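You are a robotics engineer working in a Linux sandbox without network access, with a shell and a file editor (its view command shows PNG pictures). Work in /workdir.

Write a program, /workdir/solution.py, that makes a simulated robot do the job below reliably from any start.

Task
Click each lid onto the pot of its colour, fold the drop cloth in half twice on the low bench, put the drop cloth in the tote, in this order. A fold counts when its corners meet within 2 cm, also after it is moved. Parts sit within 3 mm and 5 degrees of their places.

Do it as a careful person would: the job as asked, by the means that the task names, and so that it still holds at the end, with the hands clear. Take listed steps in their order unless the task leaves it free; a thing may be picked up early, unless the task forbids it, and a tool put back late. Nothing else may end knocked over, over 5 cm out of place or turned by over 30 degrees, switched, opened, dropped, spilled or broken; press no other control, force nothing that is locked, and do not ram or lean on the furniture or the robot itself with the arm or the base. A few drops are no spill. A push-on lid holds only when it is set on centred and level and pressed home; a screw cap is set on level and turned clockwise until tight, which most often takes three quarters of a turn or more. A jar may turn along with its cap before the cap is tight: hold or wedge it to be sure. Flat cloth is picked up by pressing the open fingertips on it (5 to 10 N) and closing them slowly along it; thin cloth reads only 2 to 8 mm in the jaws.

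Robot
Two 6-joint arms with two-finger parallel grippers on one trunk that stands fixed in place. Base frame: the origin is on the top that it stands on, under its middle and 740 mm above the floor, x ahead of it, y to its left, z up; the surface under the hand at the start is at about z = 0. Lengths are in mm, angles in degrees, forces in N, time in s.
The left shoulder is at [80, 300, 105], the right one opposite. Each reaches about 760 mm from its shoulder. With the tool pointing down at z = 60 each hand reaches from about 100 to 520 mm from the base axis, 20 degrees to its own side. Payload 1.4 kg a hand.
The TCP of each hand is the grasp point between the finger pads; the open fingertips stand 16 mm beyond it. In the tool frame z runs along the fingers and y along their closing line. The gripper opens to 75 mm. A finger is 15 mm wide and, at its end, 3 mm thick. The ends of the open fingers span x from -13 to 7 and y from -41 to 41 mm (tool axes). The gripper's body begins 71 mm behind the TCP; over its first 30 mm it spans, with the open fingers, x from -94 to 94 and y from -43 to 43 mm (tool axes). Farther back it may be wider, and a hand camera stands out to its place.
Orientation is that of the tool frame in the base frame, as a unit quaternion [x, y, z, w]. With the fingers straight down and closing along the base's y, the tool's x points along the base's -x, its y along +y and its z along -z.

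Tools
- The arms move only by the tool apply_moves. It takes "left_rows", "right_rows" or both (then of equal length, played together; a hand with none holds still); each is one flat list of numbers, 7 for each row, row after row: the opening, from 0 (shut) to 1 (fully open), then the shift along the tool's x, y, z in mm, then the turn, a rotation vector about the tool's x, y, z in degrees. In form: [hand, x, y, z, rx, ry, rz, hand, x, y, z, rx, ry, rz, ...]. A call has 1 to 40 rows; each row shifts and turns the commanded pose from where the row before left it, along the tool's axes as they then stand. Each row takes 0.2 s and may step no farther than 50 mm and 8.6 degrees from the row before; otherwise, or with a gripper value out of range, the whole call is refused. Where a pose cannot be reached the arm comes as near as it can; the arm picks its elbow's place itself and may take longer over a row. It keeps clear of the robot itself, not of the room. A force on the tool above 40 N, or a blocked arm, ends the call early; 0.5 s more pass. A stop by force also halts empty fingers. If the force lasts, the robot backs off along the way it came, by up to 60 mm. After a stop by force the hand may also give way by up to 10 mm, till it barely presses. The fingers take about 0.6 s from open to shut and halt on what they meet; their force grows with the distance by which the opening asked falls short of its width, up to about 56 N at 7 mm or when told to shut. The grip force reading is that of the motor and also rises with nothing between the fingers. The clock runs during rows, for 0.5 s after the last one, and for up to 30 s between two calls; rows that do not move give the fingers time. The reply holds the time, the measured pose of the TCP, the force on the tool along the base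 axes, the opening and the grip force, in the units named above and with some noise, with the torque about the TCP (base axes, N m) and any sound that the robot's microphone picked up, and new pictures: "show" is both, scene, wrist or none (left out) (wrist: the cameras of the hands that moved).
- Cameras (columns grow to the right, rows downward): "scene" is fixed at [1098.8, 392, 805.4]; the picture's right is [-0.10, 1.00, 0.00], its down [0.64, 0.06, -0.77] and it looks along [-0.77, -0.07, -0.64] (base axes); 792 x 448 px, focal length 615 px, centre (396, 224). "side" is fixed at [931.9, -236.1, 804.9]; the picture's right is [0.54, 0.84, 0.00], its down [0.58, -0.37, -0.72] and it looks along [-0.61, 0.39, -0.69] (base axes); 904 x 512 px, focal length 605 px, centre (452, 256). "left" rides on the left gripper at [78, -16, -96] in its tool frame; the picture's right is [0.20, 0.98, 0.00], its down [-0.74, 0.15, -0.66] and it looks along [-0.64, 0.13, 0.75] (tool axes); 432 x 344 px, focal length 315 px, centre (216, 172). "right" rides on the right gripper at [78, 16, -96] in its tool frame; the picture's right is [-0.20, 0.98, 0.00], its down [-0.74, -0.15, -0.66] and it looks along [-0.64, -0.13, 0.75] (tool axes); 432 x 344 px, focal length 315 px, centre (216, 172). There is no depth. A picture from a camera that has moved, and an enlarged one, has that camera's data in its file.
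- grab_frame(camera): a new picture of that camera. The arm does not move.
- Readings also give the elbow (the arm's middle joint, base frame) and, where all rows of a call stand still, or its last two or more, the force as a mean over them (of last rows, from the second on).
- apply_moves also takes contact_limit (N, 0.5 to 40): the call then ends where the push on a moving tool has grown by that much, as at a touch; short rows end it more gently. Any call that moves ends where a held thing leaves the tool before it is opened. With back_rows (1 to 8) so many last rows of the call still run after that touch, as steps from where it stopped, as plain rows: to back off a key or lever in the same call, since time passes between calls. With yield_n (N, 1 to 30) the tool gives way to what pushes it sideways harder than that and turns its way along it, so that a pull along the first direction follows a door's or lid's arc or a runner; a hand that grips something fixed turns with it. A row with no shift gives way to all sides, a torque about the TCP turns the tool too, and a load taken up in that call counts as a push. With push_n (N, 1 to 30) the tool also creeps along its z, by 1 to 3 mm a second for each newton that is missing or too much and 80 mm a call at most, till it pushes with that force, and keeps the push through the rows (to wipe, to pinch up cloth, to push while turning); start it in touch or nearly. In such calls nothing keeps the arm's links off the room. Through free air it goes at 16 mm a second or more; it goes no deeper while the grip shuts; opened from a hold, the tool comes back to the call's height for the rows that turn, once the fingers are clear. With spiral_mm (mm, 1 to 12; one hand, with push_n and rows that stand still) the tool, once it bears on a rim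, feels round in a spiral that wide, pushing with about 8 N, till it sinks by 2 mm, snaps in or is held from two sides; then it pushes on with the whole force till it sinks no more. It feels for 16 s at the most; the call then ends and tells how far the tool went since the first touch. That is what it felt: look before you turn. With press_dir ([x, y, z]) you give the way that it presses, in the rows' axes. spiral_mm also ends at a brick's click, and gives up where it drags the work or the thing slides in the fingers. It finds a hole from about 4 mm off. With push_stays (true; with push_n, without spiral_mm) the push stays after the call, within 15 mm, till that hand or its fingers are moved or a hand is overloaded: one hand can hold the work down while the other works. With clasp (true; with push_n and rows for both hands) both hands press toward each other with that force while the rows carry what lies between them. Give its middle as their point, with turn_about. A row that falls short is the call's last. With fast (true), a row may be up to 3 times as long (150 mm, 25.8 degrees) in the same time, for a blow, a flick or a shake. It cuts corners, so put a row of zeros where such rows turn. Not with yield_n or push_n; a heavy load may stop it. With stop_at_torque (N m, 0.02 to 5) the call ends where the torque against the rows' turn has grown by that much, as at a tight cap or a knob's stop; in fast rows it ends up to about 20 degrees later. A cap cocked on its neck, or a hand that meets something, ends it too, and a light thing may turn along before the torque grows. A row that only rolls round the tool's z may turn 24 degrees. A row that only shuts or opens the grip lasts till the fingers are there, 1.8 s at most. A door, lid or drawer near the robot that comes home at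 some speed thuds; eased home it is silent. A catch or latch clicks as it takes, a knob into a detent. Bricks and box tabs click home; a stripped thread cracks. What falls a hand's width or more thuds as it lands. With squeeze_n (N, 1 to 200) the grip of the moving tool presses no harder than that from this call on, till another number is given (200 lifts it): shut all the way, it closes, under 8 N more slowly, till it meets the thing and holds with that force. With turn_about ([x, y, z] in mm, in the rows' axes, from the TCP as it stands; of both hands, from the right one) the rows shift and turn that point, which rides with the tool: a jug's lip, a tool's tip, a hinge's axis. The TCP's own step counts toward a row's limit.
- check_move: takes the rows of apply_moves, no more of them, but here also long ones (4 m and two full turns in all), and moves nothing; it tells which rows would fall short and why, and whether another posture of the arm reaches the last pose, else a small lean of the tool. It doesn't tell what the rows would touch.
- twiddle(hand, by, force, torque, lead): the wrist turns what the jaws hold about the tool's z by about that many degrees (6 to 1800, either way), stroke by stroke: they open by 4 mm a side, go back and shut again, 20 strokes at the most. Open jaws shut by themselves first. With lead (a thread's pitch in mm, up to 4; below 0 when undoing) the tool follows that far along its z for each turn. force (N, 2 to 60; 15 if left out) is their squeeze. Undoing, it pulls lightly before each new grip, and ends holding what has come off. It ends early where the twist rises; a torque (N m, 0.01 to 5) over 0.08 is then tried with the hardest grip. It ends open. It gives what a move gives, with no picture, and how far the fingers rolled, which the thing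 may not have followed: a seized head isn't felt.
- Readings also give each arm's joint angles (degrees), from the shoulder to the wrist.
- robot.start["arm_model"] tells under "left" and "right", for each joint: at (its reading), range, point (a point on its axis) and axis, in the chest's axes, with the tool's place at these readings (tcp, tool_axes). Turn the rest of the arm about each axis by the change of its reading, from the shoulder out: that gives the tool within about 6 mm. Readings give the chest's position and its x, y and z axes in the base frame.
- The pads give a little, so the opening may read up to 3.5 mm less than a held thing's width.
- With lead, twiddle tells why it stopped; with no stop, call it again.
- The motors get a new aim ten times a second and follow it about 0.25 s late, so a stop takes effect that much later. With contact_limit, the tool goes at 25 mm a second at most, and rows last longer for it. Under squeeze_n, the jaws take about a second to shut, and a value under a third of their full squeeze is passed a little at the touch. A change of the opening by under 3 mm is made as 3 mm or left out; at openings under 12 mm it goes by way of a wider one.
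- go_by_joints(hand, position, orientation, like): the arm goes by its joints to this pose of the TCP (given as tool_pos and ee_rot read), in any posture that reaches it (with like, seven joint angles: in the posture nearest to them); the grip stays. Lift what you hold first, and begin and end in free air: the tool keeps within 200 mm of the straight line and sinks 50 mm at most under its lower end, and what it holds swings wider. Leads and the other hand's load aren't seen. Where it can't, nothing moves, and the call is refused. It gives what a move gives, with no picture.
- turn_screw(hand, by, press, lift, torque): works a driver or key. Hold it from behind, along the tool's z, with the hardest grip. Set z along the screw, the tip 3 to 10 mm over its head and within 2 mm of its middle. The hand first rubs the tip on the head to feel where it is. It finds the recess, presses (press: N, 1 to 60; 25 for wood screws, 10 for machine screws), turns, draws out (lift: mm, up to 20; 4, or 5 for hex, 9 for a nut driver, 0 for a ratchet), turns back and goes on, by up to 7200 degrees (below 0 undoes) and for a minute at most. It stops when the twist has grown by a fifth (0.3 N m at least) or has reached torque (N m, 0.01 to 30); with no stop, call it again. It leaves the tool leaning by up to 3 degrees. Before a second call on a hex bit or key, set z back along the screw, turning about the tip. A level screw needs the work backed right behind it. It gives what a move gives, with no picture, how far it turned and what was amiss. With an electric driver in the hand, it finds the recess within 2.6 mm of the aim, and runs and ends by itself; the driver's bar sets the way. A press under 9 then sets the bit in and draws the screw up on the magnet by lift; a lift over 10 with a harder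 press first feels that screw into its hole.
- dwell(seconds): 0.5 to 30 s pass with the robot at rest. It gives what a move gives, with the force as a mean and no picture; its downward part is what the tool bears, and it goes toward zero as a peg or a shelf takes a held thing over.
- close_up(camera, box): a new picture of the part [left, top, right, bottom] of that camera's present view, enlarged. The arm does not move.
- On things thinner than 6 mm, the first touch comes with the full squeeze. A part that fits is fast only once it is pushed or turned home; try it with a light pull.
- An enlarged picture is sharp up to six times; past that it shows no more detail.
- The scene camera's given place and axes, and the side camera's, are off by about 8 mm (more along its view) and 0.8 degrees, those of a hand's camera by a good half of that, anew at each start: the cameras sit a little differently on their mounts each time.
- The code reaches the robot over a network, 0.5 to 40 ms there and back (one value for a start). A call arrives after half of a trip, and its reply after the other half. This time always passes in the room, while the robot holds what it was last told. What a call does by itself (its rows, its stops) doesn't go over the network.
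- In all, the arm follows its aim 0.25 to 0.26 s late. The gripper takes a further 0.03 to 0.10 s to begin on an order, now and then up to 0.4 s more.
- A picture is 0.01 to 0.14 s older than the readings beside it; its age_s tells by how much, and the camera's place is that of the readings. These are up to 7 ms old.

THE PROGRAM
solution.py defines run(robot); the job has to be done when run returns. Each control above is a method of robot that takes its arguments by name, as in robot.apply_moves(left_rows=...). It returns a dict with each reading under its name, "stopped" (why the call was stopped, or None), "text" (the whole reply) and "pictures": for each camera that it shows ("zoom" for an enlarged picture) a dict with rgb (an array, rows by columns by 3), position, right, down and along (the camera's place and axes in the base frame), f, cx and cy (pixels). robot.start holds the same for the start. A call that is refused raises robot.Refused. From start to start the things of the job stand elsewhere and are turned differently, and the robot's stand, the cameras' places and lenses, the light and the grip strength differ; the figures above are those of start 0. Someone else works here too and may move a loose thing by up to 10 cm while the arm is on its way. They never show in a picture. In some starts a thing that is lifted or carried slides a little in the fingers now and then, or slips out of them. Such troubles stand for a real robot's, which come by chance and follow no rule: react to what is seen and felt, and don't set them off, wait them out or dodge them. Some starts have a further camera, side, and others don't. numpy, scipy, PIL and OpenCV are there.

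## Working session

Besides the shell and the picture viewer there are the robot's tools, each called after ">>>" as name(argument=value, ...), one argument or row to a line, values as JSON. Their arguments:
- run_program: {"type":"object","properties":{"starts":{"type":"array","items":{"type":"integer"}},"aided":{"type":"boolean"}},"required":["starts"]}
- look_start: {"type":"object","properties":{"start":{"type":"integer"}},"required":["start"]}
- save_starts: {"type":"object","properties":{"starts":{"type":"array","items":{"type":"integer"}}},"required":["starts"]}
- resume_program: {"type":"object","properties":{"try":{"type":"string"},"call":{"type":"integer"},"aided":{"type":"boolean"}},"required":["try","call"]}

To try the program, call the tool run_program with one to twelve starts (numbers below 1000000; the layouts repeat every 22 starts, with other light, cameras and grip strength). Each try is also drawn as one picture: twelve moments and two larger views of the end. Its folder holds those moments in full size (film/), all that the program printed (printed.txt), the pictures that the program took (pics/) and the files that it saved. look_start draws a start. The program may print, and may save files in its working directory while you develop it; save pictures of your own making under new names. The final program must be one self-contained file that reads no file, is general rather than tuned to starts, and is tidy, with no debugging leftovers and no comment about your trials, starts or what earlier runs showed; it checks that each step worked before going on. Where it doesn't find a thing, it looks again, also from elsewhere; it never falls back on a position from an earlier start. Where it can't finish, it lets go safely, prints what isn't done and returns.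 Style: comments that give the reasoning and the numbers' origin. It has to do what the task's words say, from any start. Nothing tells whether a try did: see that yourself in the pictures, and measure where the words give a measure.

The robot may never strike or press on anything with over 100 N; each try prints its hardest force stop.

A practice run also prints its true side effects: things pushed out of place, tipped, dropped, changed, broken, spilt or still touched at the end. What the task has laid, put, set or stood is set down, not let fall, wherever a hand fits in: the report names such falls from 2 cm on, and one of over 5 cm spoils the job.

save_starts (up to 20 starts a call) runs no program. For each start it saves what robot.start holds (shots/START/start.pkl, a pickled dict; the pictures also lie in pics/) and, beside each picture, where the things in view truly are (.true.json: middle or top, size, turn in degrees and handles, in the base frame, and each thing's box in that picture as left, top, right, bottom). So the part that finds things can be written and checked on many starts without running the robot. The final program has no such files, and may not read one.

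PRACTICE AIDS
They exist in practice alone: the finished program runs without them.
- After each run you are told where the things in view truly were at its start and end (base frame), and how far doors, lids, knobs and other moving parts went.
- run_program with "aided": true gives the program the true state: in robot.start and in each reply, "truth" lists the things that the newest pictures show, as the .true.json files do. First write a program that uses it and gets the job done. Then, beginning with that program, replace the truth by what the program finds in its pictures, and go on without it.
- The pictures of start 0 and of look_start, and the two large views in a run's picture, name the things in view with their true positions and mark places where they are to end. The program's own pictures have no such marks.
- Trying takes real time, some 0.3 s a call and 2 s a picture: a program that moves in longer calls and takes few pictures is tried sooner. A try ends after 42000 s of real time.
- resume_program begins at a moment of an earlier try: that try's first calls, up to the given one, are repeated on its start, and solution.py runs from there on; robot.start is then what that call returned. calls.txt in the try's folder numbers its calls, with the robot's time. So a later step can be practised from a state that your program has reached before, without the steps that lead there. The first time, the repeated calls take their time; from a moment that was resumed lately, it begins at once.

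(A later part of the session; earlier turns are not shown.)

```bash
cd /workdir; ls -R runs/003_start0 | head -60; cat runs/003_start0/calls.txt; cut -c1-400 runs/003_start0/printed.txt | head -150
```

```text
runs/003_start0:
calls.txt
film
film.png
pics
printed.txt
solution.py

runs/003_start0/film:
00_0s.png
01_0s.png
02_0s.png
03_6s.png
04_6s.png
05_6s.png
06_6s.png
07_6s.png
08_6s.png
09_7s.png
10_7s.png
11_7s.png

runs/003_start0/pics:
000_left.json
000_left.png
000_right.json
000_right.png
000_scene.json
000_scene.png
000_side.json
000_side.png
001_zoom.json
001_zoom.png
002_zoom.json
002_zoom.png
004_zoom.json
004_zoom.png
005_zoom.json
005_zoom.png
006_left.json
006_left.png
007_zoom.json
007_zoom.png
1 0.1 s close_up
2 0.1 s close_up
3 0.8 s apply_moves
4 0.9 s close_up
5 0.9 s close_up
6 0.9 s grab_frame
7 0.9 s close_up
8 6.5 s dwell
9 6.5 s check_move
10 6.5 s check_move
/workdir/runs/003_start0 3.13.15 (main, Aug  5 2026, 12:25:43) [GCC 15.3.0] ['.link', 'solution.py', 'printed.txt', 'pics']
['Refused', 'start']
[{'name': 'pot lid', 'centre': [405.0, -89.0, 19.0], 'size': [50.0, 50.0, 13.0], 'yaw': 90.0, 'tilt': 0, 'foot_top_z': [12.0, 25.0]}, {'name': 'pot lid', 'centre': [483.0, -112.0, 19.0], 'size': [50.0, 50.0, 13.0], 'yaw': 87.0, 'tilt': 0, 'foot_top_z': [12.0, 25.0]}, {'name': 'pot lid', 'centre': [245.0, -89.0, 19.0], 'size': [50.0, 50.0, 13.0], 'yaw': 90.0, 'tilt': 0, 'foot_top_z': [12.0, 25.0]},
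2.56 times; it has an f, cx and cy of its own 0.6288762092590332
{'position': array([ 931.9, -236.1,  804.9]), 'right': array([0.539 , 0.8423, 0.    ]), 'down': array([ 0.5802, -0.3713, -0.7249]), 'along': array([-0.6106,  0.3907, -0.6889]), 'f': 1548.2, 'cx': 661.9, 'cy': -35.8, 'age_s': 0.04, 'rgb': (512, 904, 3)}
5.60 times; it has an f, cx and cy of its own 0.4003441333770752
{'position': array([1098.8,  392. ,  805.4]), 'right': array([-0.0953,  0.9954,  0.    ]), 'down': array([ 0.6366,  0.061 , -0.7688]), 'along': array([-0.7653, -0.0733, -0.6395]), 'f': 3446.4, 'cx': 1549.6, 'cy': -313.6, 'age_s': 0.023, 'rgb': (448, 792, 3)}
clock: 0.8
left_tool_pos: [401.3, 294.0, 151.4]
left_ee_rot: [-0.002, 1.0, -0.007, 0.008]
left_force: [-2.4, -0.3, -0.3]
left_ft_torque: [-0.01, -0.05, 0.0]
left_opening: 75.0
left_gripper_force: 0.1
left_joint angles: [0.6, 25.6, 0.0, 66.9, 86.6, 89.3, 0.8]
left_elbow: [194.0, 299.1, 342.8]
left hand out of reach, approached as far as the arm can: row 1 (row 1: joint 4 at its end (1 is at the shoulder); short by 9.0 mm and 0.0 degrees)
right_tool_pos: [398.9, -294.3, 127.1]
right_ee_rot: [0.002, 1.0, 0.004, -0.01]
right_force: [-0.1, -0.5, -0.3]
right_ft_torque: [0.01, 0.01, 0.01]
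right_opening: 75.0
right_gripper_force: 0.0
right_joint angles: [0.6, 26.3, 0.0, 71.8, 83.1, 89.4, 0.7]
right_elbow: [197.1, -299.0, 342.0]
left joints allow a turn about the tool's z of: [120.0, -120.0]
chest position: [-0.1, -0.1, 105.1]
chest axes: [[1.0, 0.0, 0.0], [0.0, 1.0, 0.0], [0.0, 0.0, 1.0]] 0.3604435920715332
dict_keys(['stopped', 'text', 'clock', 'left_tool_pos', 'left_ee_rot', 'left_force', 'left_ft_torque', 'left_opening', 'left_gripper_force', 'left_joint angles', 'left_elbow', 'left hand out of reach, approached as far as the arm can', 'right_tool_pos', 'right_ee_rot', 'right_force', 'right_ft_torque', 'right_opening', 'right_gripper_force', 'right_joint angles', 'right_elbow', "left joints allow 
3.20 times; it has an f, cx and cy of its own 0.42879247665405273
3.66 times; it has an f, cx and cy of its own 0.49097752571105957
taken 0.2306652069091797
1.00 times; it has an f, cx and cy of its own 0.2120060920715332
{'position': array([321.4, 279.7, 247.4]), 'right': array([-0.2084,  0.978 , -0.0134]), 'down': array([0.7327, 0.1652, 0.6603]), 'along': array([ 0.6479,  0.1278, -0.7509]), 'f': 314.9, 'cx': 216.0, 'cy': 172.0, 'age_s': 0.038, 'rgb': (344, 432, 3)}
clock: 6.5
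left_tool_pos: [397.8, 294.1, 151.9]
left_ee_rot: [-0.002, 1.0, -0.006, 0.0]
left_force: [-2.5, 0.1, -1.0]
left_mean force: [-2.22, 0.06, -1.15]
left_ft_torque: [0.02, -0.03, 0.02]
left_opening: 75.0
left_gripper_force: 0.0
left_joint angles: [0.5, 25.7, 0.0, 66.8, 87.4, 89.3, 0.8]
left_elbow: [194.0, 299.1, 342.8]
right_tool_pos: [398.9, -294.4, 127.1]
right_ee_rot: [0.002, 1.0, 0.004, -0.01]
right_force: [-0.1, -0.2, 0.2]
right_mean force: [0.08, -0.09, 0.05]
right_ft_torque: [0.0, 0.02, 0.0]
right_opening: 75.0
right_gripper_force: 0.1
right_joint angles: [0.6, 26.3, 0.0, 71.8, 83.1, 89.4, 0.7]
right_elbow: [197.1, -299.0, 342.0]
chest position: [-0.1, -0.1, 105.1]
chest axes: [[1.0, 0.0, 0.0], [0.0, 1.0, 0.0], [0.0, 0.0, 1.0]] 2.1369245052337646
{'stopped': None, 'text': 'left hand would fall short: row 1 (row 1: joint 4 at its end (1 is at the shoulder); short by 295.0 mm and 0.0 degrees; no clear posture reaches the last pose from here)', 'left hand would fall short': 'row 1 (row 1: joint 4 at its end (1 is at the shoulder); short by 295.0 mm and 0.0 degrees; no clear posture reaches the last pose from here)', 'truth': [{'name': 'pot li
{'stopped': None, 'text': 'every row is in reach', 'every row is in reach': '', 'truth': [{'name': 'pot lid', 'centre': [405.0, -89.0, 19.0], 'size': [50.0, 50.0, 13.0], 'yaw': 90.0, 'tilt': 0, 'foot_top_z': [12.0, 25.0]}, {'name': 'pot lid', 'centre': [483.0, -112.0, 19.0], 'size': [50.0, 50.0, 13.0], 'yaw': 87.0, 'tilt': 0, 'foot_top_z': [12.0, 25.0]}, {'name': 'pot lid', 'centre': [245.0, -89.0
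```

View /workdir/runs/003_start0/pics/001_zoom.png

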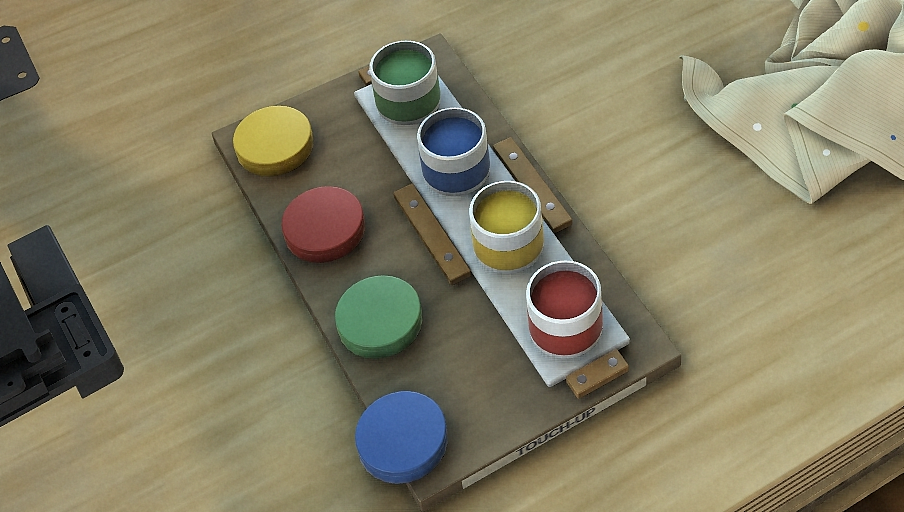

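View /workdir/runs/003_start0/pics/002_zoom.png

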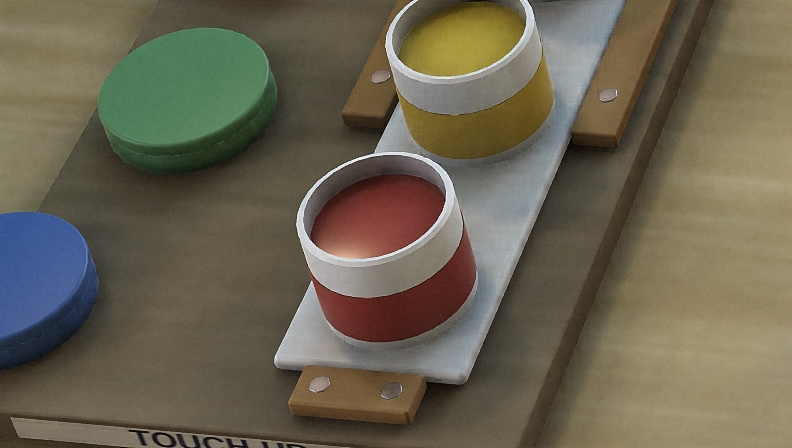

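View /workdir/runs/003_start0/pics/005_zoom.png

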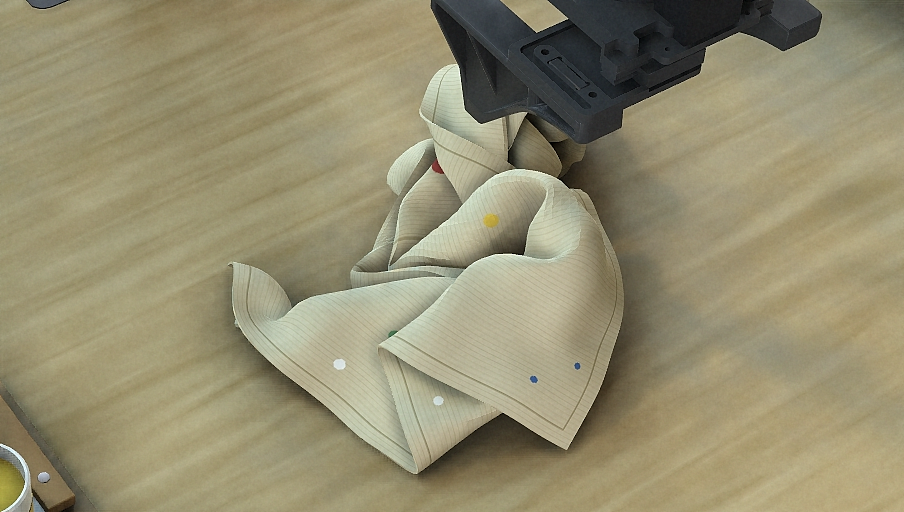

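```bash
cd /workdir; mkdir -p dev; python3 - <<'E'
import pickle,numpy as np
from scipy.spatial.transform import Rotation as Ro
def fk(m,q):
    R=np.eye(3);t=np.zeros(3)
    for i in range(7):
        a=np.array(m['axis'][i]);n=np.linalg.norm(a)
        if n==0: continue
        Ri=Ro.from_rotvec(a/n*np.radians(q[i]-m['at'][i])).as_matrix();p=np.array(m['point'][i])
        t=t+R@(p-Ri@p);R=R@Ri
    return R@np.array(m['tcp'])+t,R@np.array(m['tool_axes']).T
def pts(m,q):
    R=np.eye(3);t=np.zeros(3);o=[]
    for i in range(7):
        a=np.array(m['axis'][i]);n=np.linalg.norm(a)
        if n==0: continue
        p=np.array(m['point'][i]);o.append((R@p+t,R@a))
        Ri=Ro.from_rotvec(a/n*np.radians(q[i]-m['at'][i])).as_matrix()
        t=t+R@(p-Ri@p);R=R@Ri
    return o
np.set_printoptions(precision=3,suppress=True,linewidth=150)
for s in (0,1,5):
    d=pickle.load(open(f'shots/{s}/start.pkl','rb'))
    for h in ('left','right'):
        m=d['arm_model'][h]
        q=[0,0,0,90,90,90,0]
        print(s,h,m['range'],d['chest position'])
        for p,a in pts(m,q): print('  ',p,a)
        p,R=fk(m,q);print(p,R.ravel())
E
```

```text
0 left [[-148.0, 173.0], [-88.0, 118.0], [0.0, 0.0], [2.0, 175.0], [-88.0, 88.0], [2.0, 178.0], [-118.0, 118.0]] [-0.1, -0.1, 105.1]
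   [ 60.  300.  -40.9] [ 0.  0. -1.]
   [ 80.001 299.999  -0.   ] [0. 1. 0.]
   [ 79.989 299.937 263.991] [0. 1. 0.]
   [324.933 299.935 324.093] [0. 1. 0.]
   [364.48  300.019 250.091] [ 1. -0.  0.]
   [325.029 299.966 214.782] [-0.  0.  1.]
[281.011 299.972  83.792] [-1.  0.  0.  0.  1. -0. -0. -0. -1.]
0 right [[-148.0, 173.0], [-88.0, 118.0], [0.0, 0.0], [2.0, 175.0], [-88.0, 88.0], [2.0, 178.0], [-118.0, 118.0]] [-0.1, -0.1, 105.1]
   [  60.  -300.   -40.9] [0. 0. 1.]
   [  80.001 -299.992    0.   ] [0. 1. 0.]
   [  80.02  -300.003  264.04 ] [ 0.  1. -0.]
   [ 324.998 -300.012  324.019] [ 0.  1. -0.]
   [ 364.445 -299.976  250.022] [-1.  0.  0.]
   [ 324.971 -300.024  214.694] [-0.  0. -1.]
[ 280.993 -299.978   83.741] [-1.  0. -0.  0.  1.  0.  0.  0. -1.]
1 left [[-148.0, 173.0], [-88.0, 118.0], [0.0, 0.0], [2.0, 175.0], [-88.0, 88.0], [2.0, 178.0], [-118.0, 118.0]] [-0.0, -0.1, 105.2]
   [ 60.  300.  -40.9] [ 0.  0. -1.]
   [ 80.001 299.992   0.   ] [0. 1. 0.]
   [ 79.971 299.963 264.046] [ 0.  1. -0.]
   [324.977 299.982 323.98 ] [0. 1. 0.]
   [364.524 299.95  250.032] [ 1. -0. -0.]
   [325.011 299.959 214.763] [ 0. -0.  1.]
[280.914 299.956  83.69 ] [-1.  0. -0.  0.  1.  0.  0.  0. -1.]
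1 right [[-148.0, 173.0], [-88.0, 118.0], [0.0, 0.0], [2.0, 175.0], [-88.0, 88.0], [2.0, 178.0], [-118.0, 118.0]] [-0.0, -0.1, 105.2]
   [  60.  -300.   -40.9] [0. 0. 1.]
   [  79.994 -299.938    0.   ] [-0.  1.  0.]
   [  79.985 -299.991  264.063] [-0.  1.  0.]
   [ 324.952 -299.942  324.062] [-0.  1.  0.]
   [ 364.506 -299.941  250.065] [-1. -0. -0.]
   [ 324.964 -299.912  214.76 ] [ 0. -0. -1.]
[ 280.946 -300.021   83.722] [-1. -0.  0. -0.  1. -0. -0. -0. -1.]
5 left [[-148.0, 173.0], [-88.0, 118.0], [0.0, 0.0], [2.0, 175.0], [-88.0, 88.0], [2.0, 178.0], [-118.0, 118.0]] [0.0, -0.1, 105.0]
   [ 60.  300.  -40.9] [ 0.  0. -1.]
   [ 80.001 299.989   0.   ] [0. 1. 0.]
   [ 79.981 299.959 264.06 ] [0. 1. 0.]
   [324.945 299.934 324.048] [ 0.  1. -0.]
   [364.479 299.998 250.039] [ 1. -0. -0.]
   [324.922 299.958 214.736] [0. 0. 1.]
[280.98  299.98   83.757] [-1.  0. -0.  0.  1. -0.  0. -0. -1.]
5 right [[-148.0, 173.0], [-88.0, 118.0], [0.0, 0.0], [2.0, 175.0], [-88.0, 88.0], [2.0, 178.0], [-118.0, 118.0]] [0.0, -0.1, 105.0]
   [  60.  -300.   -40.9] [0. 0. 1.]
   [  79.962 -299.95    -0.   ] [-0.  1.  0.]
   [  79.992 -299.927  264.057] [-0.  1. -0.]
   [ 325.024 -299.941  324.047] [-0.  1.  0.]
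   [ 364.462 -299.963  250.003] [-1. -0.  0.]
   [ 325.016 -299.961  214.738] [ 0.  0. -1.]
[ 280.994 -299.922   83.751] [-1. -0.  0. -0.  1.  0. -0.  0. -1.]
```

```bash
cd /workdir/dev; cat > kin.py <<'E'
import numpy as np
from scipy.spatial.transform import Rotation as Ro
def rx(a):
    c,s=np.cos(a),np.sin(a);return np.array([[1,0,0],[0,c,-s],[0,s,c]])
def ry(a):
    c,s=np.cos(a),np.sin(a);return np.array([[c,0,s],[0,1,0],[-s,0,c]])
def rz(a):
    c,s=np.cos(a),np.sin(a);return np.array([[c,-s,0],[s,c,0],[0,0,1]])
DOWN=np.diag([-1.,1,-1])
SIDE={'left':1,'right':-1}
# canonical joints (radians): yaw (ccw), shoulder, elbow, wrist pitch, wrist swing (about +x), roll (about +z)
def canon(h,q):
    s=SIDE[h];q=np.radians(np.array(q,float))
    return np.array([-s*q[0],q[1],q[3]-np.pi/2,q[4]-np.pi/2,s*(q[5]-np.pi/2),s*q[6]])
def limits(h):
    a=canon(h,[-148,-88,0,2,-88,2,-118]);b=canon(h,[173,118,0,175,88,178,118])
    return np.minimum(a,b),np.maximum(a,b)
def chain(h,q):
    base=np.array([60.,300*SIDE[h],105])
    R1=rz(q[0]);sh=base+R1@[20,0,0]
    R2=R1@ry(q[1]);el=sh+R2@[0,0,264]
    R3=R2@ry(q[2]);wr=el+R3@[245,0,60]
    R4=R3@ry(q[3]);W=wr+R4@[0,0,-74]
    R5=R4@rx(q[4]);R6=R5@rz(q[5])
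    R=R6@DOWN
    tcp=W+R@[44,0,166.3]
    return [base,sh,el,wr,W,tcp],[R1[:,2],R1[:,1],R2[:,1],R3[:,1],R4[:,0],R5[:,2]],R
def fk(h,q):
    P,A,R=chain(h,q);return P[-1],R
def ik(h,p,R):
    base=np.array([60.,300*SIDE[h],105])
    W=np.asarray(p)-R@[44,0,166.3]-base
    q0=np.arctan2(W[1],W[0])
    M=rz(-q0)@R@DOWN   # = ry(t) rx(q4) rz(q5)
    q4=np.arcsin(np.clip(-M[1,2],-1,1));t=np.arctan2(M[0,2],M[2,2]);q5=np.arctan2(M[1,0],M[1,1])
    r=np.hypot(W[0],W[1])-20+74*np.sin(t);z=W[2]+74*np.cos(t)
    L1,L2=264.,np.hypot(245,60);d=np.hypot(r,z)
    c=(d*d-L1*L1-L2*L2)/(2*L1*L2)
    if abs(c)>1: return None
    e=np.arccos(c)
    q1=np.arctan2(r,z)-np.arctan2(L2*np.sin(e),L1+L2*np.cos(e))
    q2=e-np.arctan2(245,60)
    return np.array([q0,q1,q2,t-q1-q2,q4,q5])
def margin(h,p,R):
    q=ik(h,p,R)
    if q is None: return -99.
    lo,hi=limits(h)
    lo=lo.copy(); lo[2]=max(lo[2],-np.arctan2(245,60)+np.radians(12))
    return np.degrees(min((q-lo).min(),(hi-q).min()))
def tool(yaw=0,tilt=0,toward=0):
    "fingers down, turned by yaw, then leant by tilt so that the tips point toward azimuth `toward`"
    a=np.radians(toward)
    return rz(a)@ry(-np.radians(tilt))@rz(np.radians(yaw)-a)@DOWN
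E
python3 - <<'E'
import pickle,numpy as np,sys
sys.path.insert(0,'/workdir/dev')
from kin import *
np.set_printoptions(precision=2,suppress=True,linewidth=150)
for s in (0,1,5):
    d=pickle.load(open(f'/workdir/shots/{s}/start.pkl','rb'))
    for h in ('left','right'):
        q=canon(h,d[h+'_joint angles']);p,R=fk(h,q)
        R0=Ro.from_quat(d[h+'_ee_rot']).as_matrix()
        print(p-d[h+'_tool_pos'],np.degrees(Ro.from_matrix(R@R0.T).as_rotvec()),np.degrees(ik(h,p,R)-q))
# reach map: radial, by tilt
for z in (15,60,120,200,300,400,500,600):
    row=[]
    for tilt in (0,15,30,45,60,75,90,110):
        ok=[r for r in range(60,860,10) if margin('left',[60+r,300,z],tool(0,tilt,0))>2]
        row.append(f"{tilt}:{ok[0]}-{ok[-1]}" if ok else f"{tilt}:-")
    print(z,row)
E
```

```text
[-0.18  0.02  0.22] [-0.    0.02 -0.03] [-0. -0.  0. -0. -0.  0.]
[ 0.07 -0.45 -0.3 ] [0.03 0.06 0.02] [-0.  0. -0.  0. -0.  0.]
[-0.23 -0.04  0.08] [-0.01 -0.02 -0.04] [ 0. -0.  0. -0.  0. -0.]
[-0.71  0.15 -0.01] [ 0.01  0.05 -0.07] [-0.  0. -0.  0. -0.  0.]
[0.41 0.08 0.  ] [-0.    0.02  0.09] [-0.  0. -0.  0.  0.  0.]
[-0.17  0.06 -0.49] [ 0.06 -0.04 -0.11] [ 0.  0. -0.  0.  0. -0.]
15 ['0:60-460', '15:60-520', '30:60-590', '45:140-650', '60:280-710', '75:340-750', '90:520-770', '110:680-750']
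60 ['0:60-440', '15:60-510', '30:60-570', '45:110-640', '60:180-700', '75:320-740', '90:450-770', '110:660-760']
120 ['0:70-380', '15:60-480', '30:60-550', '45:90-620', '60:150-680', '75:210-730', '90:340-760', '110:620-770']
200 ['0:-', '15:150-390', '30:90-490', '45:90-570', '60:130-650', '75:160-710', '90:220-750', '110:340-770']
300 ['0:-', '15:-', '30:290-300', '45:130-480', '60:130-570', '75:150-650', '90:170-710', '110:220-740']
400 ['0:-', '15:-', '30:-', '45:-', '60:150-440', '75:150-560', '90:170-640', '110:180-700']
500 ['0:-', '15:-', '30:-', '45:-', '60:-', '75:180-350', '90:170-520', '110:180-630']
600 ['0:-', '15:-', '30:-', '45:-', '60:-', '75:-', '90:-', '110:180-490']
```

```bash
cd /workdir/dev; cat > rob.py <<'E'
import numpy as np, time
from kin import *
np.set_printoptions(precision=1,suppress=True,linewidth=170)
class Bot:
    def __init__(s,robot,cmd=None):
        s.r=robot;s.last=robot.start;s.cmd={};s.grip={};s.truth=robot.start.get('truth')
        for h in SIDE:
            s.cmd[h]=s.pose(h);s.grip[h]=1.0 if s.last[h+'_opening']>60 else 0.0
    def pose(s,h):
        return np.array(s.last[h+'_tool_pos'],float),Ro.from_quat(s.last[h+'_ee_rot']).as_matrix()
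    def rows(s,h,way,step=30,turn=7,n=None):
        p,R=s.cmd[h];out=[]
        for k,(p1,R1) in enumerate(way):
            p1=np.asarray(p1,float);rv=Ro.from_matrix(R.T@R1).as_rotvec()
            m=n[k] if n else max(1,int(np.ceil(max(np.linalg.norm(p1-p)/step,np.degrees(np.linalg.norm(rv))/turn))))
            dR=Ro.from_rotvec(rv/m).as_matrix();d=(p1-p)/m
            for i in range(m):
                out.append([s.grip[h],*(R.T@d),*np.degrees(rv/m)]);R=R@dR
            p,R=p1,R1
        return out
    def play(s,rows,**kw):
        n=len(next(iter(rows.values())))
        for i in range(0,n,40):
            t=time.time()
            r=s.r.apply_moves(**{h+'_rows':[float(x) for row in v[i:i+40] for x in row] for h,v in rows.items()},**kw)
            s.note(r)
            extra=[l for l in r['text'].split('\n') if not any(l.startswith(a) for a in ('clock','left_','right_','chest','left joints','right joints'))]
            if extra or r['stopped']: print('   !',r['stopped'],extra)
            if r['stopped'] or any('out of reach' in l for l in extra): return False
        return True
    def note(s,r):
        s.last=r
        if 'truth' in r: s.truth=r['truth']
    def go(s,h,p,R=None,step=30,turn=7,**kw):
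        return s.path(h,[(p,s.cmd[h][1] if R is None else R)],step,turn,**kw)
    def path(s,h,way,step=30,turn=7,**kw):
        ok=s.play({h:s.rows(h,way,step,turn)},**kw)
        s.cmd[h]=(np.asarray(way[-1][0],float),way[-1][1]) if ok else s.pose(h)
        return ok
    def both(s,way,step=30,turn=7,**kw):
        cur={h:s.cmd[h] for h in way};n=[]
        for k in range(len(way['left'])):
            m=1
            for h in way:
                p,R=cur[h];p1,R1=way[h][k]
                m=max(m,np.linalg.norm(np.asarray(p1)-p)/step,np.degrees(Ro.from_matrix(R.T@R1).magnitude())/turn);cur[h]=(np.asarray(p1,float),R1)
            n.append(int(np.ceil(m)))
        ok=s.play({h:s.rows(h,way[h],n=n) for h in way},**kw)
        for h in way: s.cmd[h]=cur[h] if ok else s.pose(h)
        return ok
    def jaw(s,h,g,n=1,**kw):
        g0=s.grip[h];s.grip[h]=g
        return s.play({h:[[g0+(g-g0)*(i+1)/n,0,0,0,0,0,0] for i in range(n)]},**kw)
    def show(s,h,tag=''):
        p,R=s.pose(h);c,Rc=s.cmd[h]
        print(f"{tag} t={s.last['clock']} {h} pos",p,'off',p-c,'rot',np.degrees(Ro.from_matrix(R@Rc.T).as_rotvec()),'F',s.last[h+'_force'],'open',s.last[h+'_opening'],s.last[h+'_gripper_force'])
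    def pic(s,cam,box=None):
        r=s.r.grab_frame(camera=cam) if box is None else s.r.close_up(camera=cam,box=[int(x) for x in box])
        if 'truth' in r: s.truth=r['truth']
        return r['pictures'][cam if box is None else 'zoom']
    def cloth(s):
        for t in s.truth or []:
            if t['name']=='drop cloth': return t
E
cat > /workdir/solution.py <<'E'
import sys; sys.path.insert(0,'/workdir/dev')
from rob import *
def run(robot):
    b=Bot(robot);h='right'
    for i in range(3):
        b.play({h:[[1,0,0,0,0,0,0]]*2});b.show(h,'zero')
    c=b.cloth();print(c)
    for p in ([420,-295,120],[400,-295,120],[400,-295,100],[400,-295,120],[400,-275,120],[400,-295,120],[250,-295,120],[250,-295,60],[480,-295,60],[400,-295,120]):
        b.go(h,p,tool());b.show(h,'mv')
        b.play({h:[[1,0,0,0,0,0,0]]*3});b.show(h,'  rest')
    b.go(h,[500,-295,300],tool(0,60,0));b.show(h,'mv')
    b.play({h:[[1,0,0,0,0,0,0]]*3});b.show(h,'  rest')
    b.go(h,[400,-200,120],tool(0,0,0));b.show(h,'mv')
    x,y,z=c['centre']
    b.go(h,[x,y,130],tool(20,20,20));b.show(h,'above')
    b.pic('right')
    t=time.time()
    b.go(h,[x,y,35],tool(20,10,20),step=15);b.show(h,'down');print(time.time()-t);t=time.time()
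    b.jaw(h,0);b.show(h,'shut');print(time.time()-t);t=time.time()
    b.pic('right');b.pic('scene')
    b.go(h,[x,y,200],tool(20,45,20));b.show(h,'up');print(time.time()-t);t=time.time()
    b.pic('right');b.pic('scene');print(b.cloth())
    b.go(h,[x,y,520],tool(20,90,20));b.show(h,'up');print(time.time()-t);t=time.time()
    b.note(robot.dwell(seconds=2));print(time.time()-t);t=time.time()
    b.pic('right');b.pic('scene');b.pic('side');print(b.cloth())
E
```

```text
(no output)
```

>>> run_program(
  starts=[2],
  aided=true,
)

```text
start 2: the program ran to its end; ended at 50 s after 40 calls; force stops 0; side effects: drop cloth is still touched; picture: runs/004_start2/film.png
truly, at the start (base frame, mm): pot lid middle [505.0, -539.0, 19.0], turned 90.0 degrees; pot lid middle [614.0, -525.0, 19.0], turned -45.0 degrees; pot lid middle [347.0, -519.0, 19.0], turned 86.0 degrees; pot lid middle [425.0, -539.0, 19.0], turned 90.0 degrees; drop cloth middle [401.0, -169.0, 26.0], its own corners [[345.0, -44.0, 2.0], [397.0, -141.0, 1.0], [317.0, -244.0, 9.0], [424.0, -229.0, 49.0]], 16% lying open; low bench top [300.0, -120.0, 0.0], turned 90.0 degrees; tote top [467.0, 241.0, 4.0], turned 88.0 degrees; tote middle [467.0, 241.0, 30.0], turned 88.0 degrees; paint pot board middle [465.0, -485.0, 9.0], turned 90.0 degrees; paint pot strip middle [465.0, -449.0, 33.0], turned 90.0 degrees; small spray bottle middle [-240.0, -700.0, 272.0], turned -90.0 degrees
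truly, at the end (base frame, mm): pot lid middle [505.0, -539.0, 19.0], turned 90.0 degrees; pot lid middle [614.0, -525.0, 19.0], turned -45.0 degrees; pot lid middle [347.0, -519.0, 19.0], turned 86.0 degrees; pot lid middle [425.0, -539.0, 19.0], turned 90.0 degrees; drop cloth middle [435.0, -154.0, 433.0], its own corners [[441.0, -92.0, 338.0], [517.0, -173.0, 252.0], [435.0, -137.0, 358.0], [326.0, -181.0, 353.0]], 10% lying open; low bench top [300.0, -120.0, 0.0], turned 90.0 degrees; tote top [467.0, 241.0, 4.0], turned 88.0 degrees; tote middle [467.0, 241.0, 30.0], turned 88.0 degrees

  rest t=19.5 right pos [ 253.6 -295.3  121.5] off [ 3.6 -0.3  1.5] rot [-0.5 -0.3 -0.6] F [1.5, -0.1, -0.6] open 75.1 0.1
mv t=20.4 right pos [ 243.7 -295.7   65.7] off [-6.3 -0.7  5.7] rot [-0.5  1.  -0.6] F [-0.8, 0.6, 0.6] open 75.1 0.0
  rest t=21.6 right pos [ 249.6 -295.8   64.6] off [-0.4 -0.8  4.6] rot [-0.5 -0.3 -0.6] F [-0.1, 0.4, 0.7] open 75.1 0.1
mv t=23.7 right pos [ 486.4 -294.1   63.7] off [6.4 0.9 3.7] rot [-0.5 -2.4 -0.5] F [-3.4, 0.5, -1.0] open 75.1 0.2
  rest t=24.9 right pos [ 479.7 -294.5   64.6] off [-0.3  0.5  4.6] rot [-0.5 -0.8 -0.5] F [-4.0, 1.8, -1.0] open 75.1 0.0
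mv t=26.2 right pos [ 406.8 -294.5  117.7] off [ 6.8  0.5 -2.3] rot [-0.5 -0.3 -0.5] F [2.5, 1.0, 0.7] open 75.1 0.0
  rest t=27.4 right pos [ 405.8 -294.7  117.2] off [ 5.8  0.3 -2.8] rot [-0.5 -0.2 -0.5] F [3.1, 0.3, 0.3] open 75.1 0.0
mv t=29.7 right pos [ 497.1 -293.6  293.9] off [-2.9  1.4 -6.1] rot [ 0.2  2.2 -0.1] F [2.5, 0.2, 1.3] open 75.1 0.0
  rest t=30.9 right pos [ 500.2 -293.9  297. ] off [ 0.2  1.1 -3. ] rot [ 0.1  1.2 -0.2] F [1.2, -0.3, 2.0] open 75.1 0.0
mv t=33.4 right pos [ 402.6 -204.4  122.8] off [ 2.6 -4.4  2.8] rot [-0.5 -1.1  0.2] F [-4.1, -1.2, -0.7] open 75.1 0.1
above t=34.9 right pos [ 399.1 -172.2  127.6] off [-1.9 -3.2 -2.4] rot [-0.5  2.  -1.7] F [1.7, 1.3, 1.4] open 75.1 0.0
down t=36.9 right pos [ 403.3 -171.3   44.1] off [ 2.3 -2.3  9.1] rot [-0.  -0.7 -1.2] F [0.1, 0.2, 1.2] open 75.1 0.1
2.360687732696533
shut t=42.5 right pos [ 403.6 -171.1   42.8] off [ 2.6 -2.1  7.8] rot [-0.1 -0.7 -0.8] F [-0.3, 0.0, 2.2] open 6.1 7.5
19.691277503967285
up t=44.3 right pos [ 400.1 -171.5  198.9] off [-0.9 -2.5 -1.1] rot [-0.1  1.4 -0.5] F [0.9, 0.2, 0.8] open 3.4 51.8
6.759526014328003
{'name': 'drop cloth', 'centre': [413.0, -154.0, 114.0], 'corners': [[515.0, -206.0, 135.0], [424.0, -54.0, 23.0], [364.0, -76.0, 14.0], [374.0, -241.0, 110.0]], 'top_z': 210.0, 'own_corners': [[364.0, -76.0, 14.0], [414.0, -149.0, 1.0], [368.0, -119.0, 19.0], [421.0, -216.0, 151.0]], 'lies_open': 0.12}
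up t=47.1 right pos [ 399.  -169.7  511. ] off [-2.  -0.7 -9. ] rot [-0.1  2.   0.3] F [-1.0, 0.0, -2.0] open 3.4 52.3
7.90867280960083
5.456725835800171
{'name': 'drop cloth', 'centre': [435.0, -154.0, 433.0], 'corners': [[515.0, -182.0, 265.0], [501.0, -98.0, 361.0], [326.0, -181.0, 353.0], [404.0, -225.0, 367.0]], 'top_z': 545.0, 'own_corners': [[441.0, -92.0, 338.0], [517.0, -173.0, 252.0], [435.0, -138.0, 358.0], [326.0, -181.0, 353.0]], 'lies_open': 0.1}
```

```bash
cd /workdir/runs/004_start2; head -24 printed.txt | cut -c1-200; ls pics film; cat calls.txt | tail -16
```

```text
zero t=1.0 right pos [ 187.2 -629.9  117.2] off [-0.2 -0.1  0. ] rot [0. 0. 0.] F [0.0, -0.1, 0.9] open 75.1 0.2
zero t=1.9 right pos [ 187.2 -629.9  117.2] off [-0.2 -0.1  0. ] rot [0. 0. 0.] F [0.3, -0.1, -0.1] open 75.1 0.0
zero t=2.9 right pos [ 187.2 -629.9  117.2] off [-0.2 -0.1  0. ] rot [0. 0. 0.] F [-0.4, 0.5, 0.5] open 75.1 0.1
{'name': 'drop cloth', 'centre': [401.0, -169.0, 26.0], 'corners': [[503.0, -208.0, 11.0], [357.0, -32.0, 31.0], [345.0, -44.0, 2.0], [353.0, -279.0, 1.0]], 'top_z': 75.0, 'own_corners': [[345.0, -44.
mv t=6.2 right pos [ 421.1 -298.7  121.8] off [ 1.1 -3.7  1.8] rot [-0.5 -1.3  1. ] F [-2.9, 1.2, -1.2] open 75.1 0.1
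  rest t=7.3 right pos [ 418.6 -297.5  121.9] off [-1.4 -2.5  1.9] rot [-0.5 -0.7  0.2] F [-3.7, -0.5, -1.4] open 75.1 0.0
mv t=8.1 right pos [ 398.5 -297.4  114.5] off [-1.5 -2.4 -5.5] rot [-0.5  1.9  0.2] F [2.9, 0.8, 1.4] open 75.1 0.0
  rest t=9.2 right pos [ 399.6 -297.4  116.7] off [-0.4 -2.4 -3.3] rot [-0.5  1.1  0.2] F [3.6, 1.1, 1.5] open 75.1 0.0
mv t=10.0 right pos [ 396.1 -297.8   98.1] off [-3.9 -2.8 -1.9] rot [-0.5  1.8  0.2] F [1.6, -0.1, 0.7] open 75.1 0.0
  rest t=11.1 right pos [ 399.9 -297.7   97.2] off [-0.1 -2.7 -2.8] rot [-0.5  1.   0.2] F [3.2, 0.6, 0.5] open 75.1 0.1
mv t=11.9 right pos [ 401.9 -297.7  110.7] off [ 1.9 -2.7 -9.3] rot [-0.5  0.5  0.2] F [0.8, -0.1, -0.7] open 75.1 0.1
  rest t=13.0 right pos [ 398.8 -297.3  111.6] off [-1.2 -2.3 -8.4] rot [-0.5  1.1  0.2] F [-1.0, 1.0, -1.7] open 75.1 0.0
mv t=13.8 right pos [ 399.7 -278.9  113.1] off [-0.3 -3.9 -6.9] rot [-0.5  0.9  0.6] F [-1.3, 0.5, -1.5] open 75.1 0.0
  rest t=14.9 right pos [ 399.7 -278.4  113.4] off [-0.3 -3.4 -6.6] rot [-0.5  0.9  0.2] F [-1.4, -0.4, -2.0] open 75.1 0.1
mv t=15.7 right pos [ 400.2 -293.8  113.7] off [ 0.2  1.2 -6.3] rot [-0.5  0.9 -1. ] F [0.3, -0.7, -0.5] open 75.1 0.1
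  rest t=16.8 right pos [ 400.3 -294.3  113.8] off [ 0.3  0.7 -6.2] rot [-0.5  0.8 -0.7] F [0.3, 0.6, -0.5] open 75.1 0.0
mv t=18.4 right pos [ 253.8 -295.3  121.6] off [ 3.8 -0.3  1.6] rot [-0.5 -0.5 -0.6] F [1.6, -0.1, 1.2] open 75.1 0.1
  rest t=19.5 right pos [ 253.6 -295.3  121.5] off [ 3.6 -0.3  1.5] rot [-0.5 -0.3 -0.6] F [1.5, -0.1, -0.6] open 75.1 0.1
mv t=20.4 right pos [ 243.7 -295.7   65.7] off [-6.3 -0.7  5.7] rot [-0.5  1.  -0.6] F [-0.8, 0.6, 0.6] open 75.1 0.0
  rest t=21.6 right pos [ 249.6 -295.8   64.6] off [-0.4 -0.8  4.6] rot [-0.5 -0.3 -0.6] F [-0.1, 0.4, 0.7] open 75.1 0.1
mv t=23.7 right pos [ 486.4 -294.1   63.7] off [6.4 0.9 3.7] rot [-0.5 -2.4 -0.5] F [-3.4, 0.5, -1.0] open 75.1 0.2
  rest t=24.9 right pos [ 479.7 -294.5   64.6] off [-0.3  0.5  4.6] rot [-0.5 -0.8 -0.5] F [-4.0, 1.8, -1.0] open 75.1 0.0
mv t=26.2 right pos [ 406.8 -294.5  117.7] off [ 6.8  0.5 -2.3] rot [-0.5 -0.3 -0.5] F [2.5, 1.0, 0.7] open 75.1 0.0
  rest t=27.4 right pos [ 405.8 -294.7  117.2] off [ 5.8  0.3 -2.8] rot [-0.5 -0.2 -0.5] F [3.1, 0.3, 0.3] open 75.1 0.0
film:
00_0s.png
01_6s.png
02_12s.png
03_18s.png
04_24s.png
05_30s.png
06_42s.png
07_43s.png
08_44s.png
09_50s.png
10_50s.png
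11_50s.png

pics:
000_left.json
000_left.png
000_right.json
000_right.png
000_scene.json
000_scene.png
000_side.json
000_side.png
034_right.json
034_right.png
038_right.json
038_right.png
039_scene.json
039_scene.png
041_right.json
041_right.png
042_scene.json
042_scene.png
046_right.json
046_right.png
047_scene.json
047_scene.png
048_side.json
048_side.png
25 30.9 s apply_moves
26 33.4 s apply_moves
27 34.9 s apply_moves
28 35.0 s grab_frame
29 36.9 s apply_moves
30 42.5 s apply_moves
31 42.5 s grab_frame
32 42.5 s grab_frame
33 44.3 s apply_moves
34 44.3 s grab_frame
35 44.4 s grab_frame
36 47.1 s apply_moves
37 49.7 s dwell
38 49.7 s grab_frame
39 49.7 s grab_frame
40 49.8 s grab_frame
```

View /workdir/runs/004_start2/film.png

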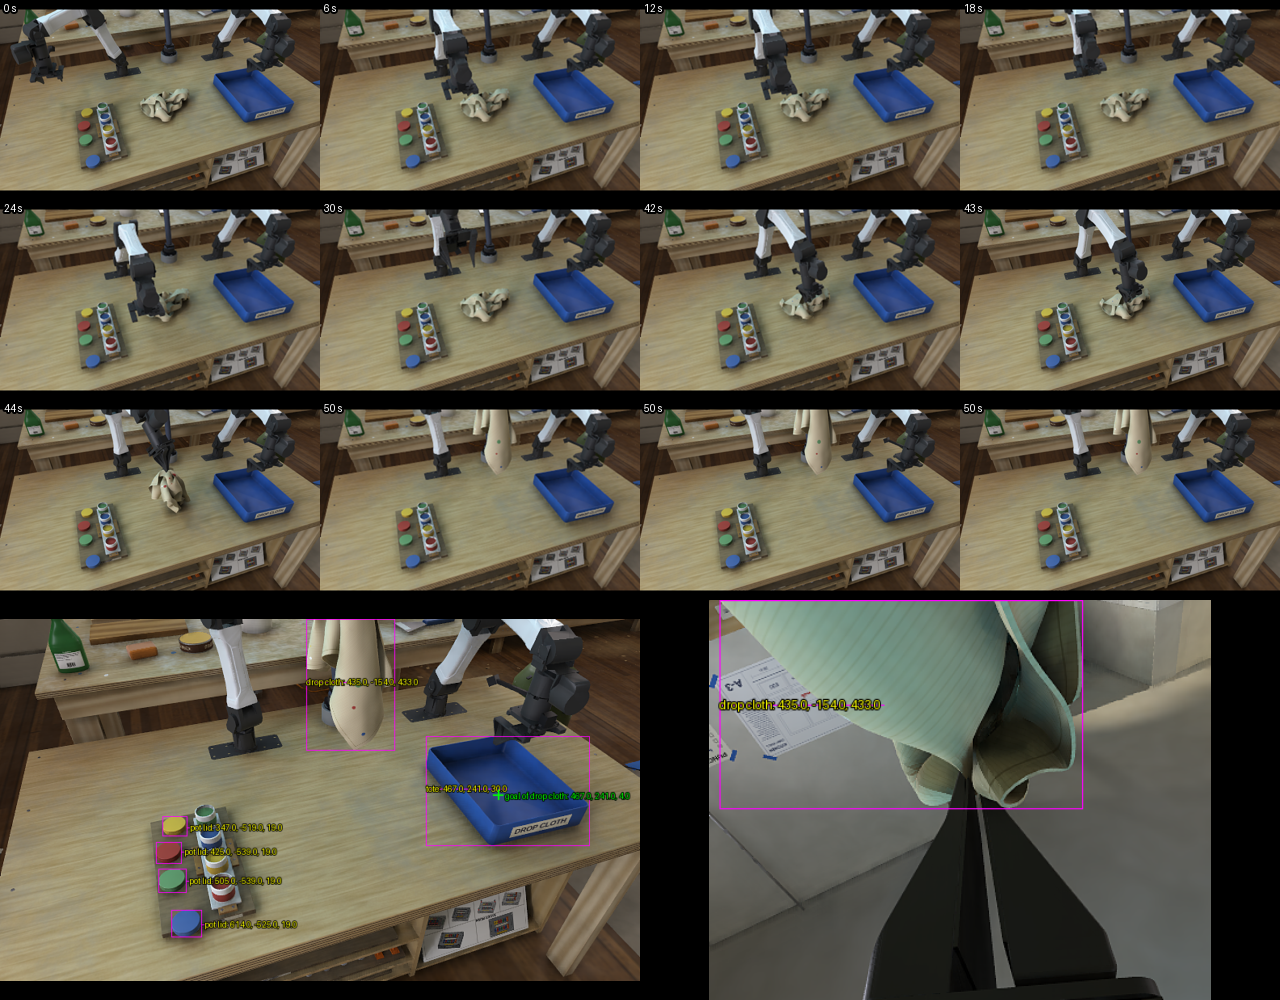

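```bash
cd /workdir/dev; cat > cam.py <<'E'
import numpy as np, json, cv2
class View:
    def __init__(s,p):
        s.rgb=p.get('rgb');s.c=np.array(p['position'],float)
        M=np.array([p['right'],p['down'],p['along']],float);u,_,v=np.linalg.svd(M);s.M=u@v
        s.f,s.cx,s.cy=p['f'],p['cx'],p['cy']
    def px(s,P):
        q=(np.asarray(P,float)-s.c)@s.M.T
        return np.stack([s.cx+s.f*q[...,0]/q[...,2]-.5,s.cy+s.f*q[...,1]/q[...,2]-.5],-1)
    def ray(s,uv):
        uv=np.asarray(uv,float)
        d=np.stack([(uv[...,0]+.5-s.cx)/s.f,(uv[...,1]+.5-s.cy)/s.f,np.ones(uv.shape[:-1])],-1)@s.M
        return d/np.linalg.norm(d,axis=-1,keepdims=True)
    def on(s,uv,z=0):
        d=s.ray(uv);return s.c+d*((z-s.c[2])/d[...,2])[...,None]
    def box(s,P,pad=0):
        u=s.px(P).reshape(-1,2);H,W=s.rgb.shape[:2]
        lo=np.maximum(u.min(0)-pad,0);hi=np.minimum(u.max(0)+pad,[W,H])
        return [int(lo[0]),int(lo[1]),int(np.ceil(hi[0])),int(np.ceil(hi[1]))]
def load(path):
    path=path.replace('.png','')
    p=json.load(open(path+'.json'));p['rgb']=cv2.imread(path+'.png')[:,:,::-1].copy();return View(p)
def cube(c,r):
    r=np.ones(3)*r
    return np.array(c)+np.array([[i,j,k] for i in(-1,1) for j in(-1,1) for k in(-1,1)])*r
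def sheet(ims,cols,path,w=None):
    H=max(i.shape[0] for i in ims);W=max(i.shape[1] for i in ims)
    out=np.zeros((H*((len(ims)+cols-1)//cols),W*cols,3),np.uint8)
    for k,i in enumerate(ims):
        if i.ndim==2: i=np.dstack([i]*3)
        out[k//cols*H:k//cols*H+i.shape[0],k%cols*W:k%cols*W+i.shape[1]]=i
    if w and out.shape[1]>w: out=cv2.resize(out,None,fx=w/out.shape[1],fy=w/out.shape[1],interpolation=cv2.INTER_AREA)
    cv2.imwrite(path,out[:,:,::-1])
E
cat > /workdir/solution.py <<'E'
import sys; sys.path.insert(0,'/workdir/dev')
from rob import *
from cam import *
def run(robot):
    b=Bot(robot);h='right'
    V={c:View(robot.start['pictures'][c]) for c in('scene','side')}
    for yaw,tilt,g in ((0,25,1),(-15,38,1),(75,0,1),(-100,0,1),(-100,0,0),(-15,38,0)):
        b.grip[h]=g
        b.go(h,[350,-380,130],tool(yaw,tilt,-15));b.play({h:[[g,0,0,0,0,0,0]]*3});b.show(h)
        p,R=b.pose(h);print(np.round(p,2).tolist(),np.round(Ro.from_matrix(R).as_quat(),4).tolist())
        for c in V: b.pic(c,V[c].box(cube(p-R@[0,0,60],80)))
E
```

```text
(no output)
```

>>> run_program(
  starts=[8],
)

```text
start 8: the program ran to its end; ended at 24 s after 24 calls; force stops 0; side effects: none; picture: runs/005_start8/film.png
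truly, at the start (base frame, mm): pot lid middle [505.0, -539.0, 19.0], turned 90.0 degrees; pot lid middle [602.0, -572.0, 15.0], turned 88.0 degrees; pot lid middle [319.0, -562.0, 15.0], turned 156.0 degrees; pot lid middle [430.0, -554.0, 19.0], turned 142.0 degrees; drop cloth middle [401.0, -165.0, 30.0], its own corners [[333.0, -51.0, 1.0], [374.0, -166.0, 1.0], [329.0, -241.0, 1.0], [474.0, -176.0, 1.0]], 15% lying open; low bench top [300.0, -120.0, 0.0], turned 90.0 degrees; tote top [492.0, 191.0, 4.0], turned 97.0 degrees; tote middle [492.0, 191.0, 30.0], turned 97.0 degrees; paint pot board middle [465.0, -485.0, 9.0], turned 90.0 degrees; paint pot strip middle [465.0, -449.0, 33.0], turned 90.0 degrees
truly, at the end (base frame, mm): pot lid middle [505.0, -539.0, 19.0], turned 90.0 degrees; pot lid middle [602.0, -572.0, 15.0], turned 88.0 degrees; pot lid middle [319.0, -562.0, 15.0], turned 156.0 degrees; pot lid middle [430.0, -554.0, 19.0], turned 142.0 degrees; drop cloth middle [401.0, -165.0, 30.0], its own corners [[333.0, -51.0, 1.0], [374.0, -166.0, 1.0], [329.0, -241.0, 1.0], [474.0, -176.0, 1.0]], 15% lying open; low bench top [300.0, -120.0, 0.0], turned 90.0 degrees; tote top [492.0, 191.0, 4.0], turned 97.0 degrees; paint pot strip middle [465.0, -449.0, 33.0], turned 90.0 degrees; tote middle [492.0, 191.0, 30.0], turned 97.0 degrees; paint pot board middle [465.0, -485.0, 9.0], turned 90.0 degrees
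 t=3.7 right pos [ 349.  -378.3  125.7] off [-1.   1.7 -4.3] rot [0.8 0.8 0.8] F [2.7, -0.9, 1.2] open 75.0 0.0
[349.0, -378.3, 125.7] [-0.006, 0.978, -0.048, 0.203]
 t=5.9 right pos [ 350.2 -378.4  128.4] off [ 0.2  1.6 -1.6] rot [-0.   0.7  0.5] F [2.7, -0.8, 1.0] open 75.0 0.0
[350.2, -378.4, 128.4] [0.119, 0.94, -0.042, 0.317]
 t=10.4 right pos [ 347.3 -379.7  130.4] off [-2.7  0.3  0.4] rot [ 0.5 -0.3 -1.1] F [-2.8, 0.3, -0.9] open 75.0 0.1
[347.3, -379.7, 130.4] [-0.6011, 0.7991, 0.002, 0.005]
 t=17.0 right pos [ 350.8 -378.8  127.8] off [ 0.8  1.2 -2.2] rot [0.6 0.7 1. ] F [1.8, -1.1, 1.3] open 75.0 0.1
[350.8, -378.8, 127.8] [0.7604, 0.6494, -0.001, -0.008]
 t=19.2 right pos [ 351.  -378.8  127.7] off [ 1.   1.2 -2.3] rot [0.6 0.5 0.9] F [2.1, -0.9, 1.1] open 0.0 36.4
[351.0, -378.8, 127.7] [0.7609, 0.6489, 0.0, -0.007]
 t=23.7 right pos [ 348.9 -381.8  130.2] off [-1.1 -1.8  0.2] rot [ 0.3  0.5 -0.7] F [2.4, -1.0, 1.7] open 0.0 36.0
[348.9, -381.8, 130.2] [0.13, 0.9381, -0.043, 0.318]
```

```bash
cd /workdir/dev; python3 - <<'E'
from cam import *
import glob
fs=sorted(glob.glob('../runs/005_start8/pics/*zoom.png'))
ims=[]
for f in fs:
    v=load(f);im=v.rgb;H,W=im.shape[:2]
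    im=(255*(im/255.)**0.6).astype(np.uint8)
    ims.append(cv2.resize(im[:,(W-H)//2-30:(W+H)//2+30],(450,400)))
sheet(ims,4,'../view/a.png')
E
```

```text
(no output)
```

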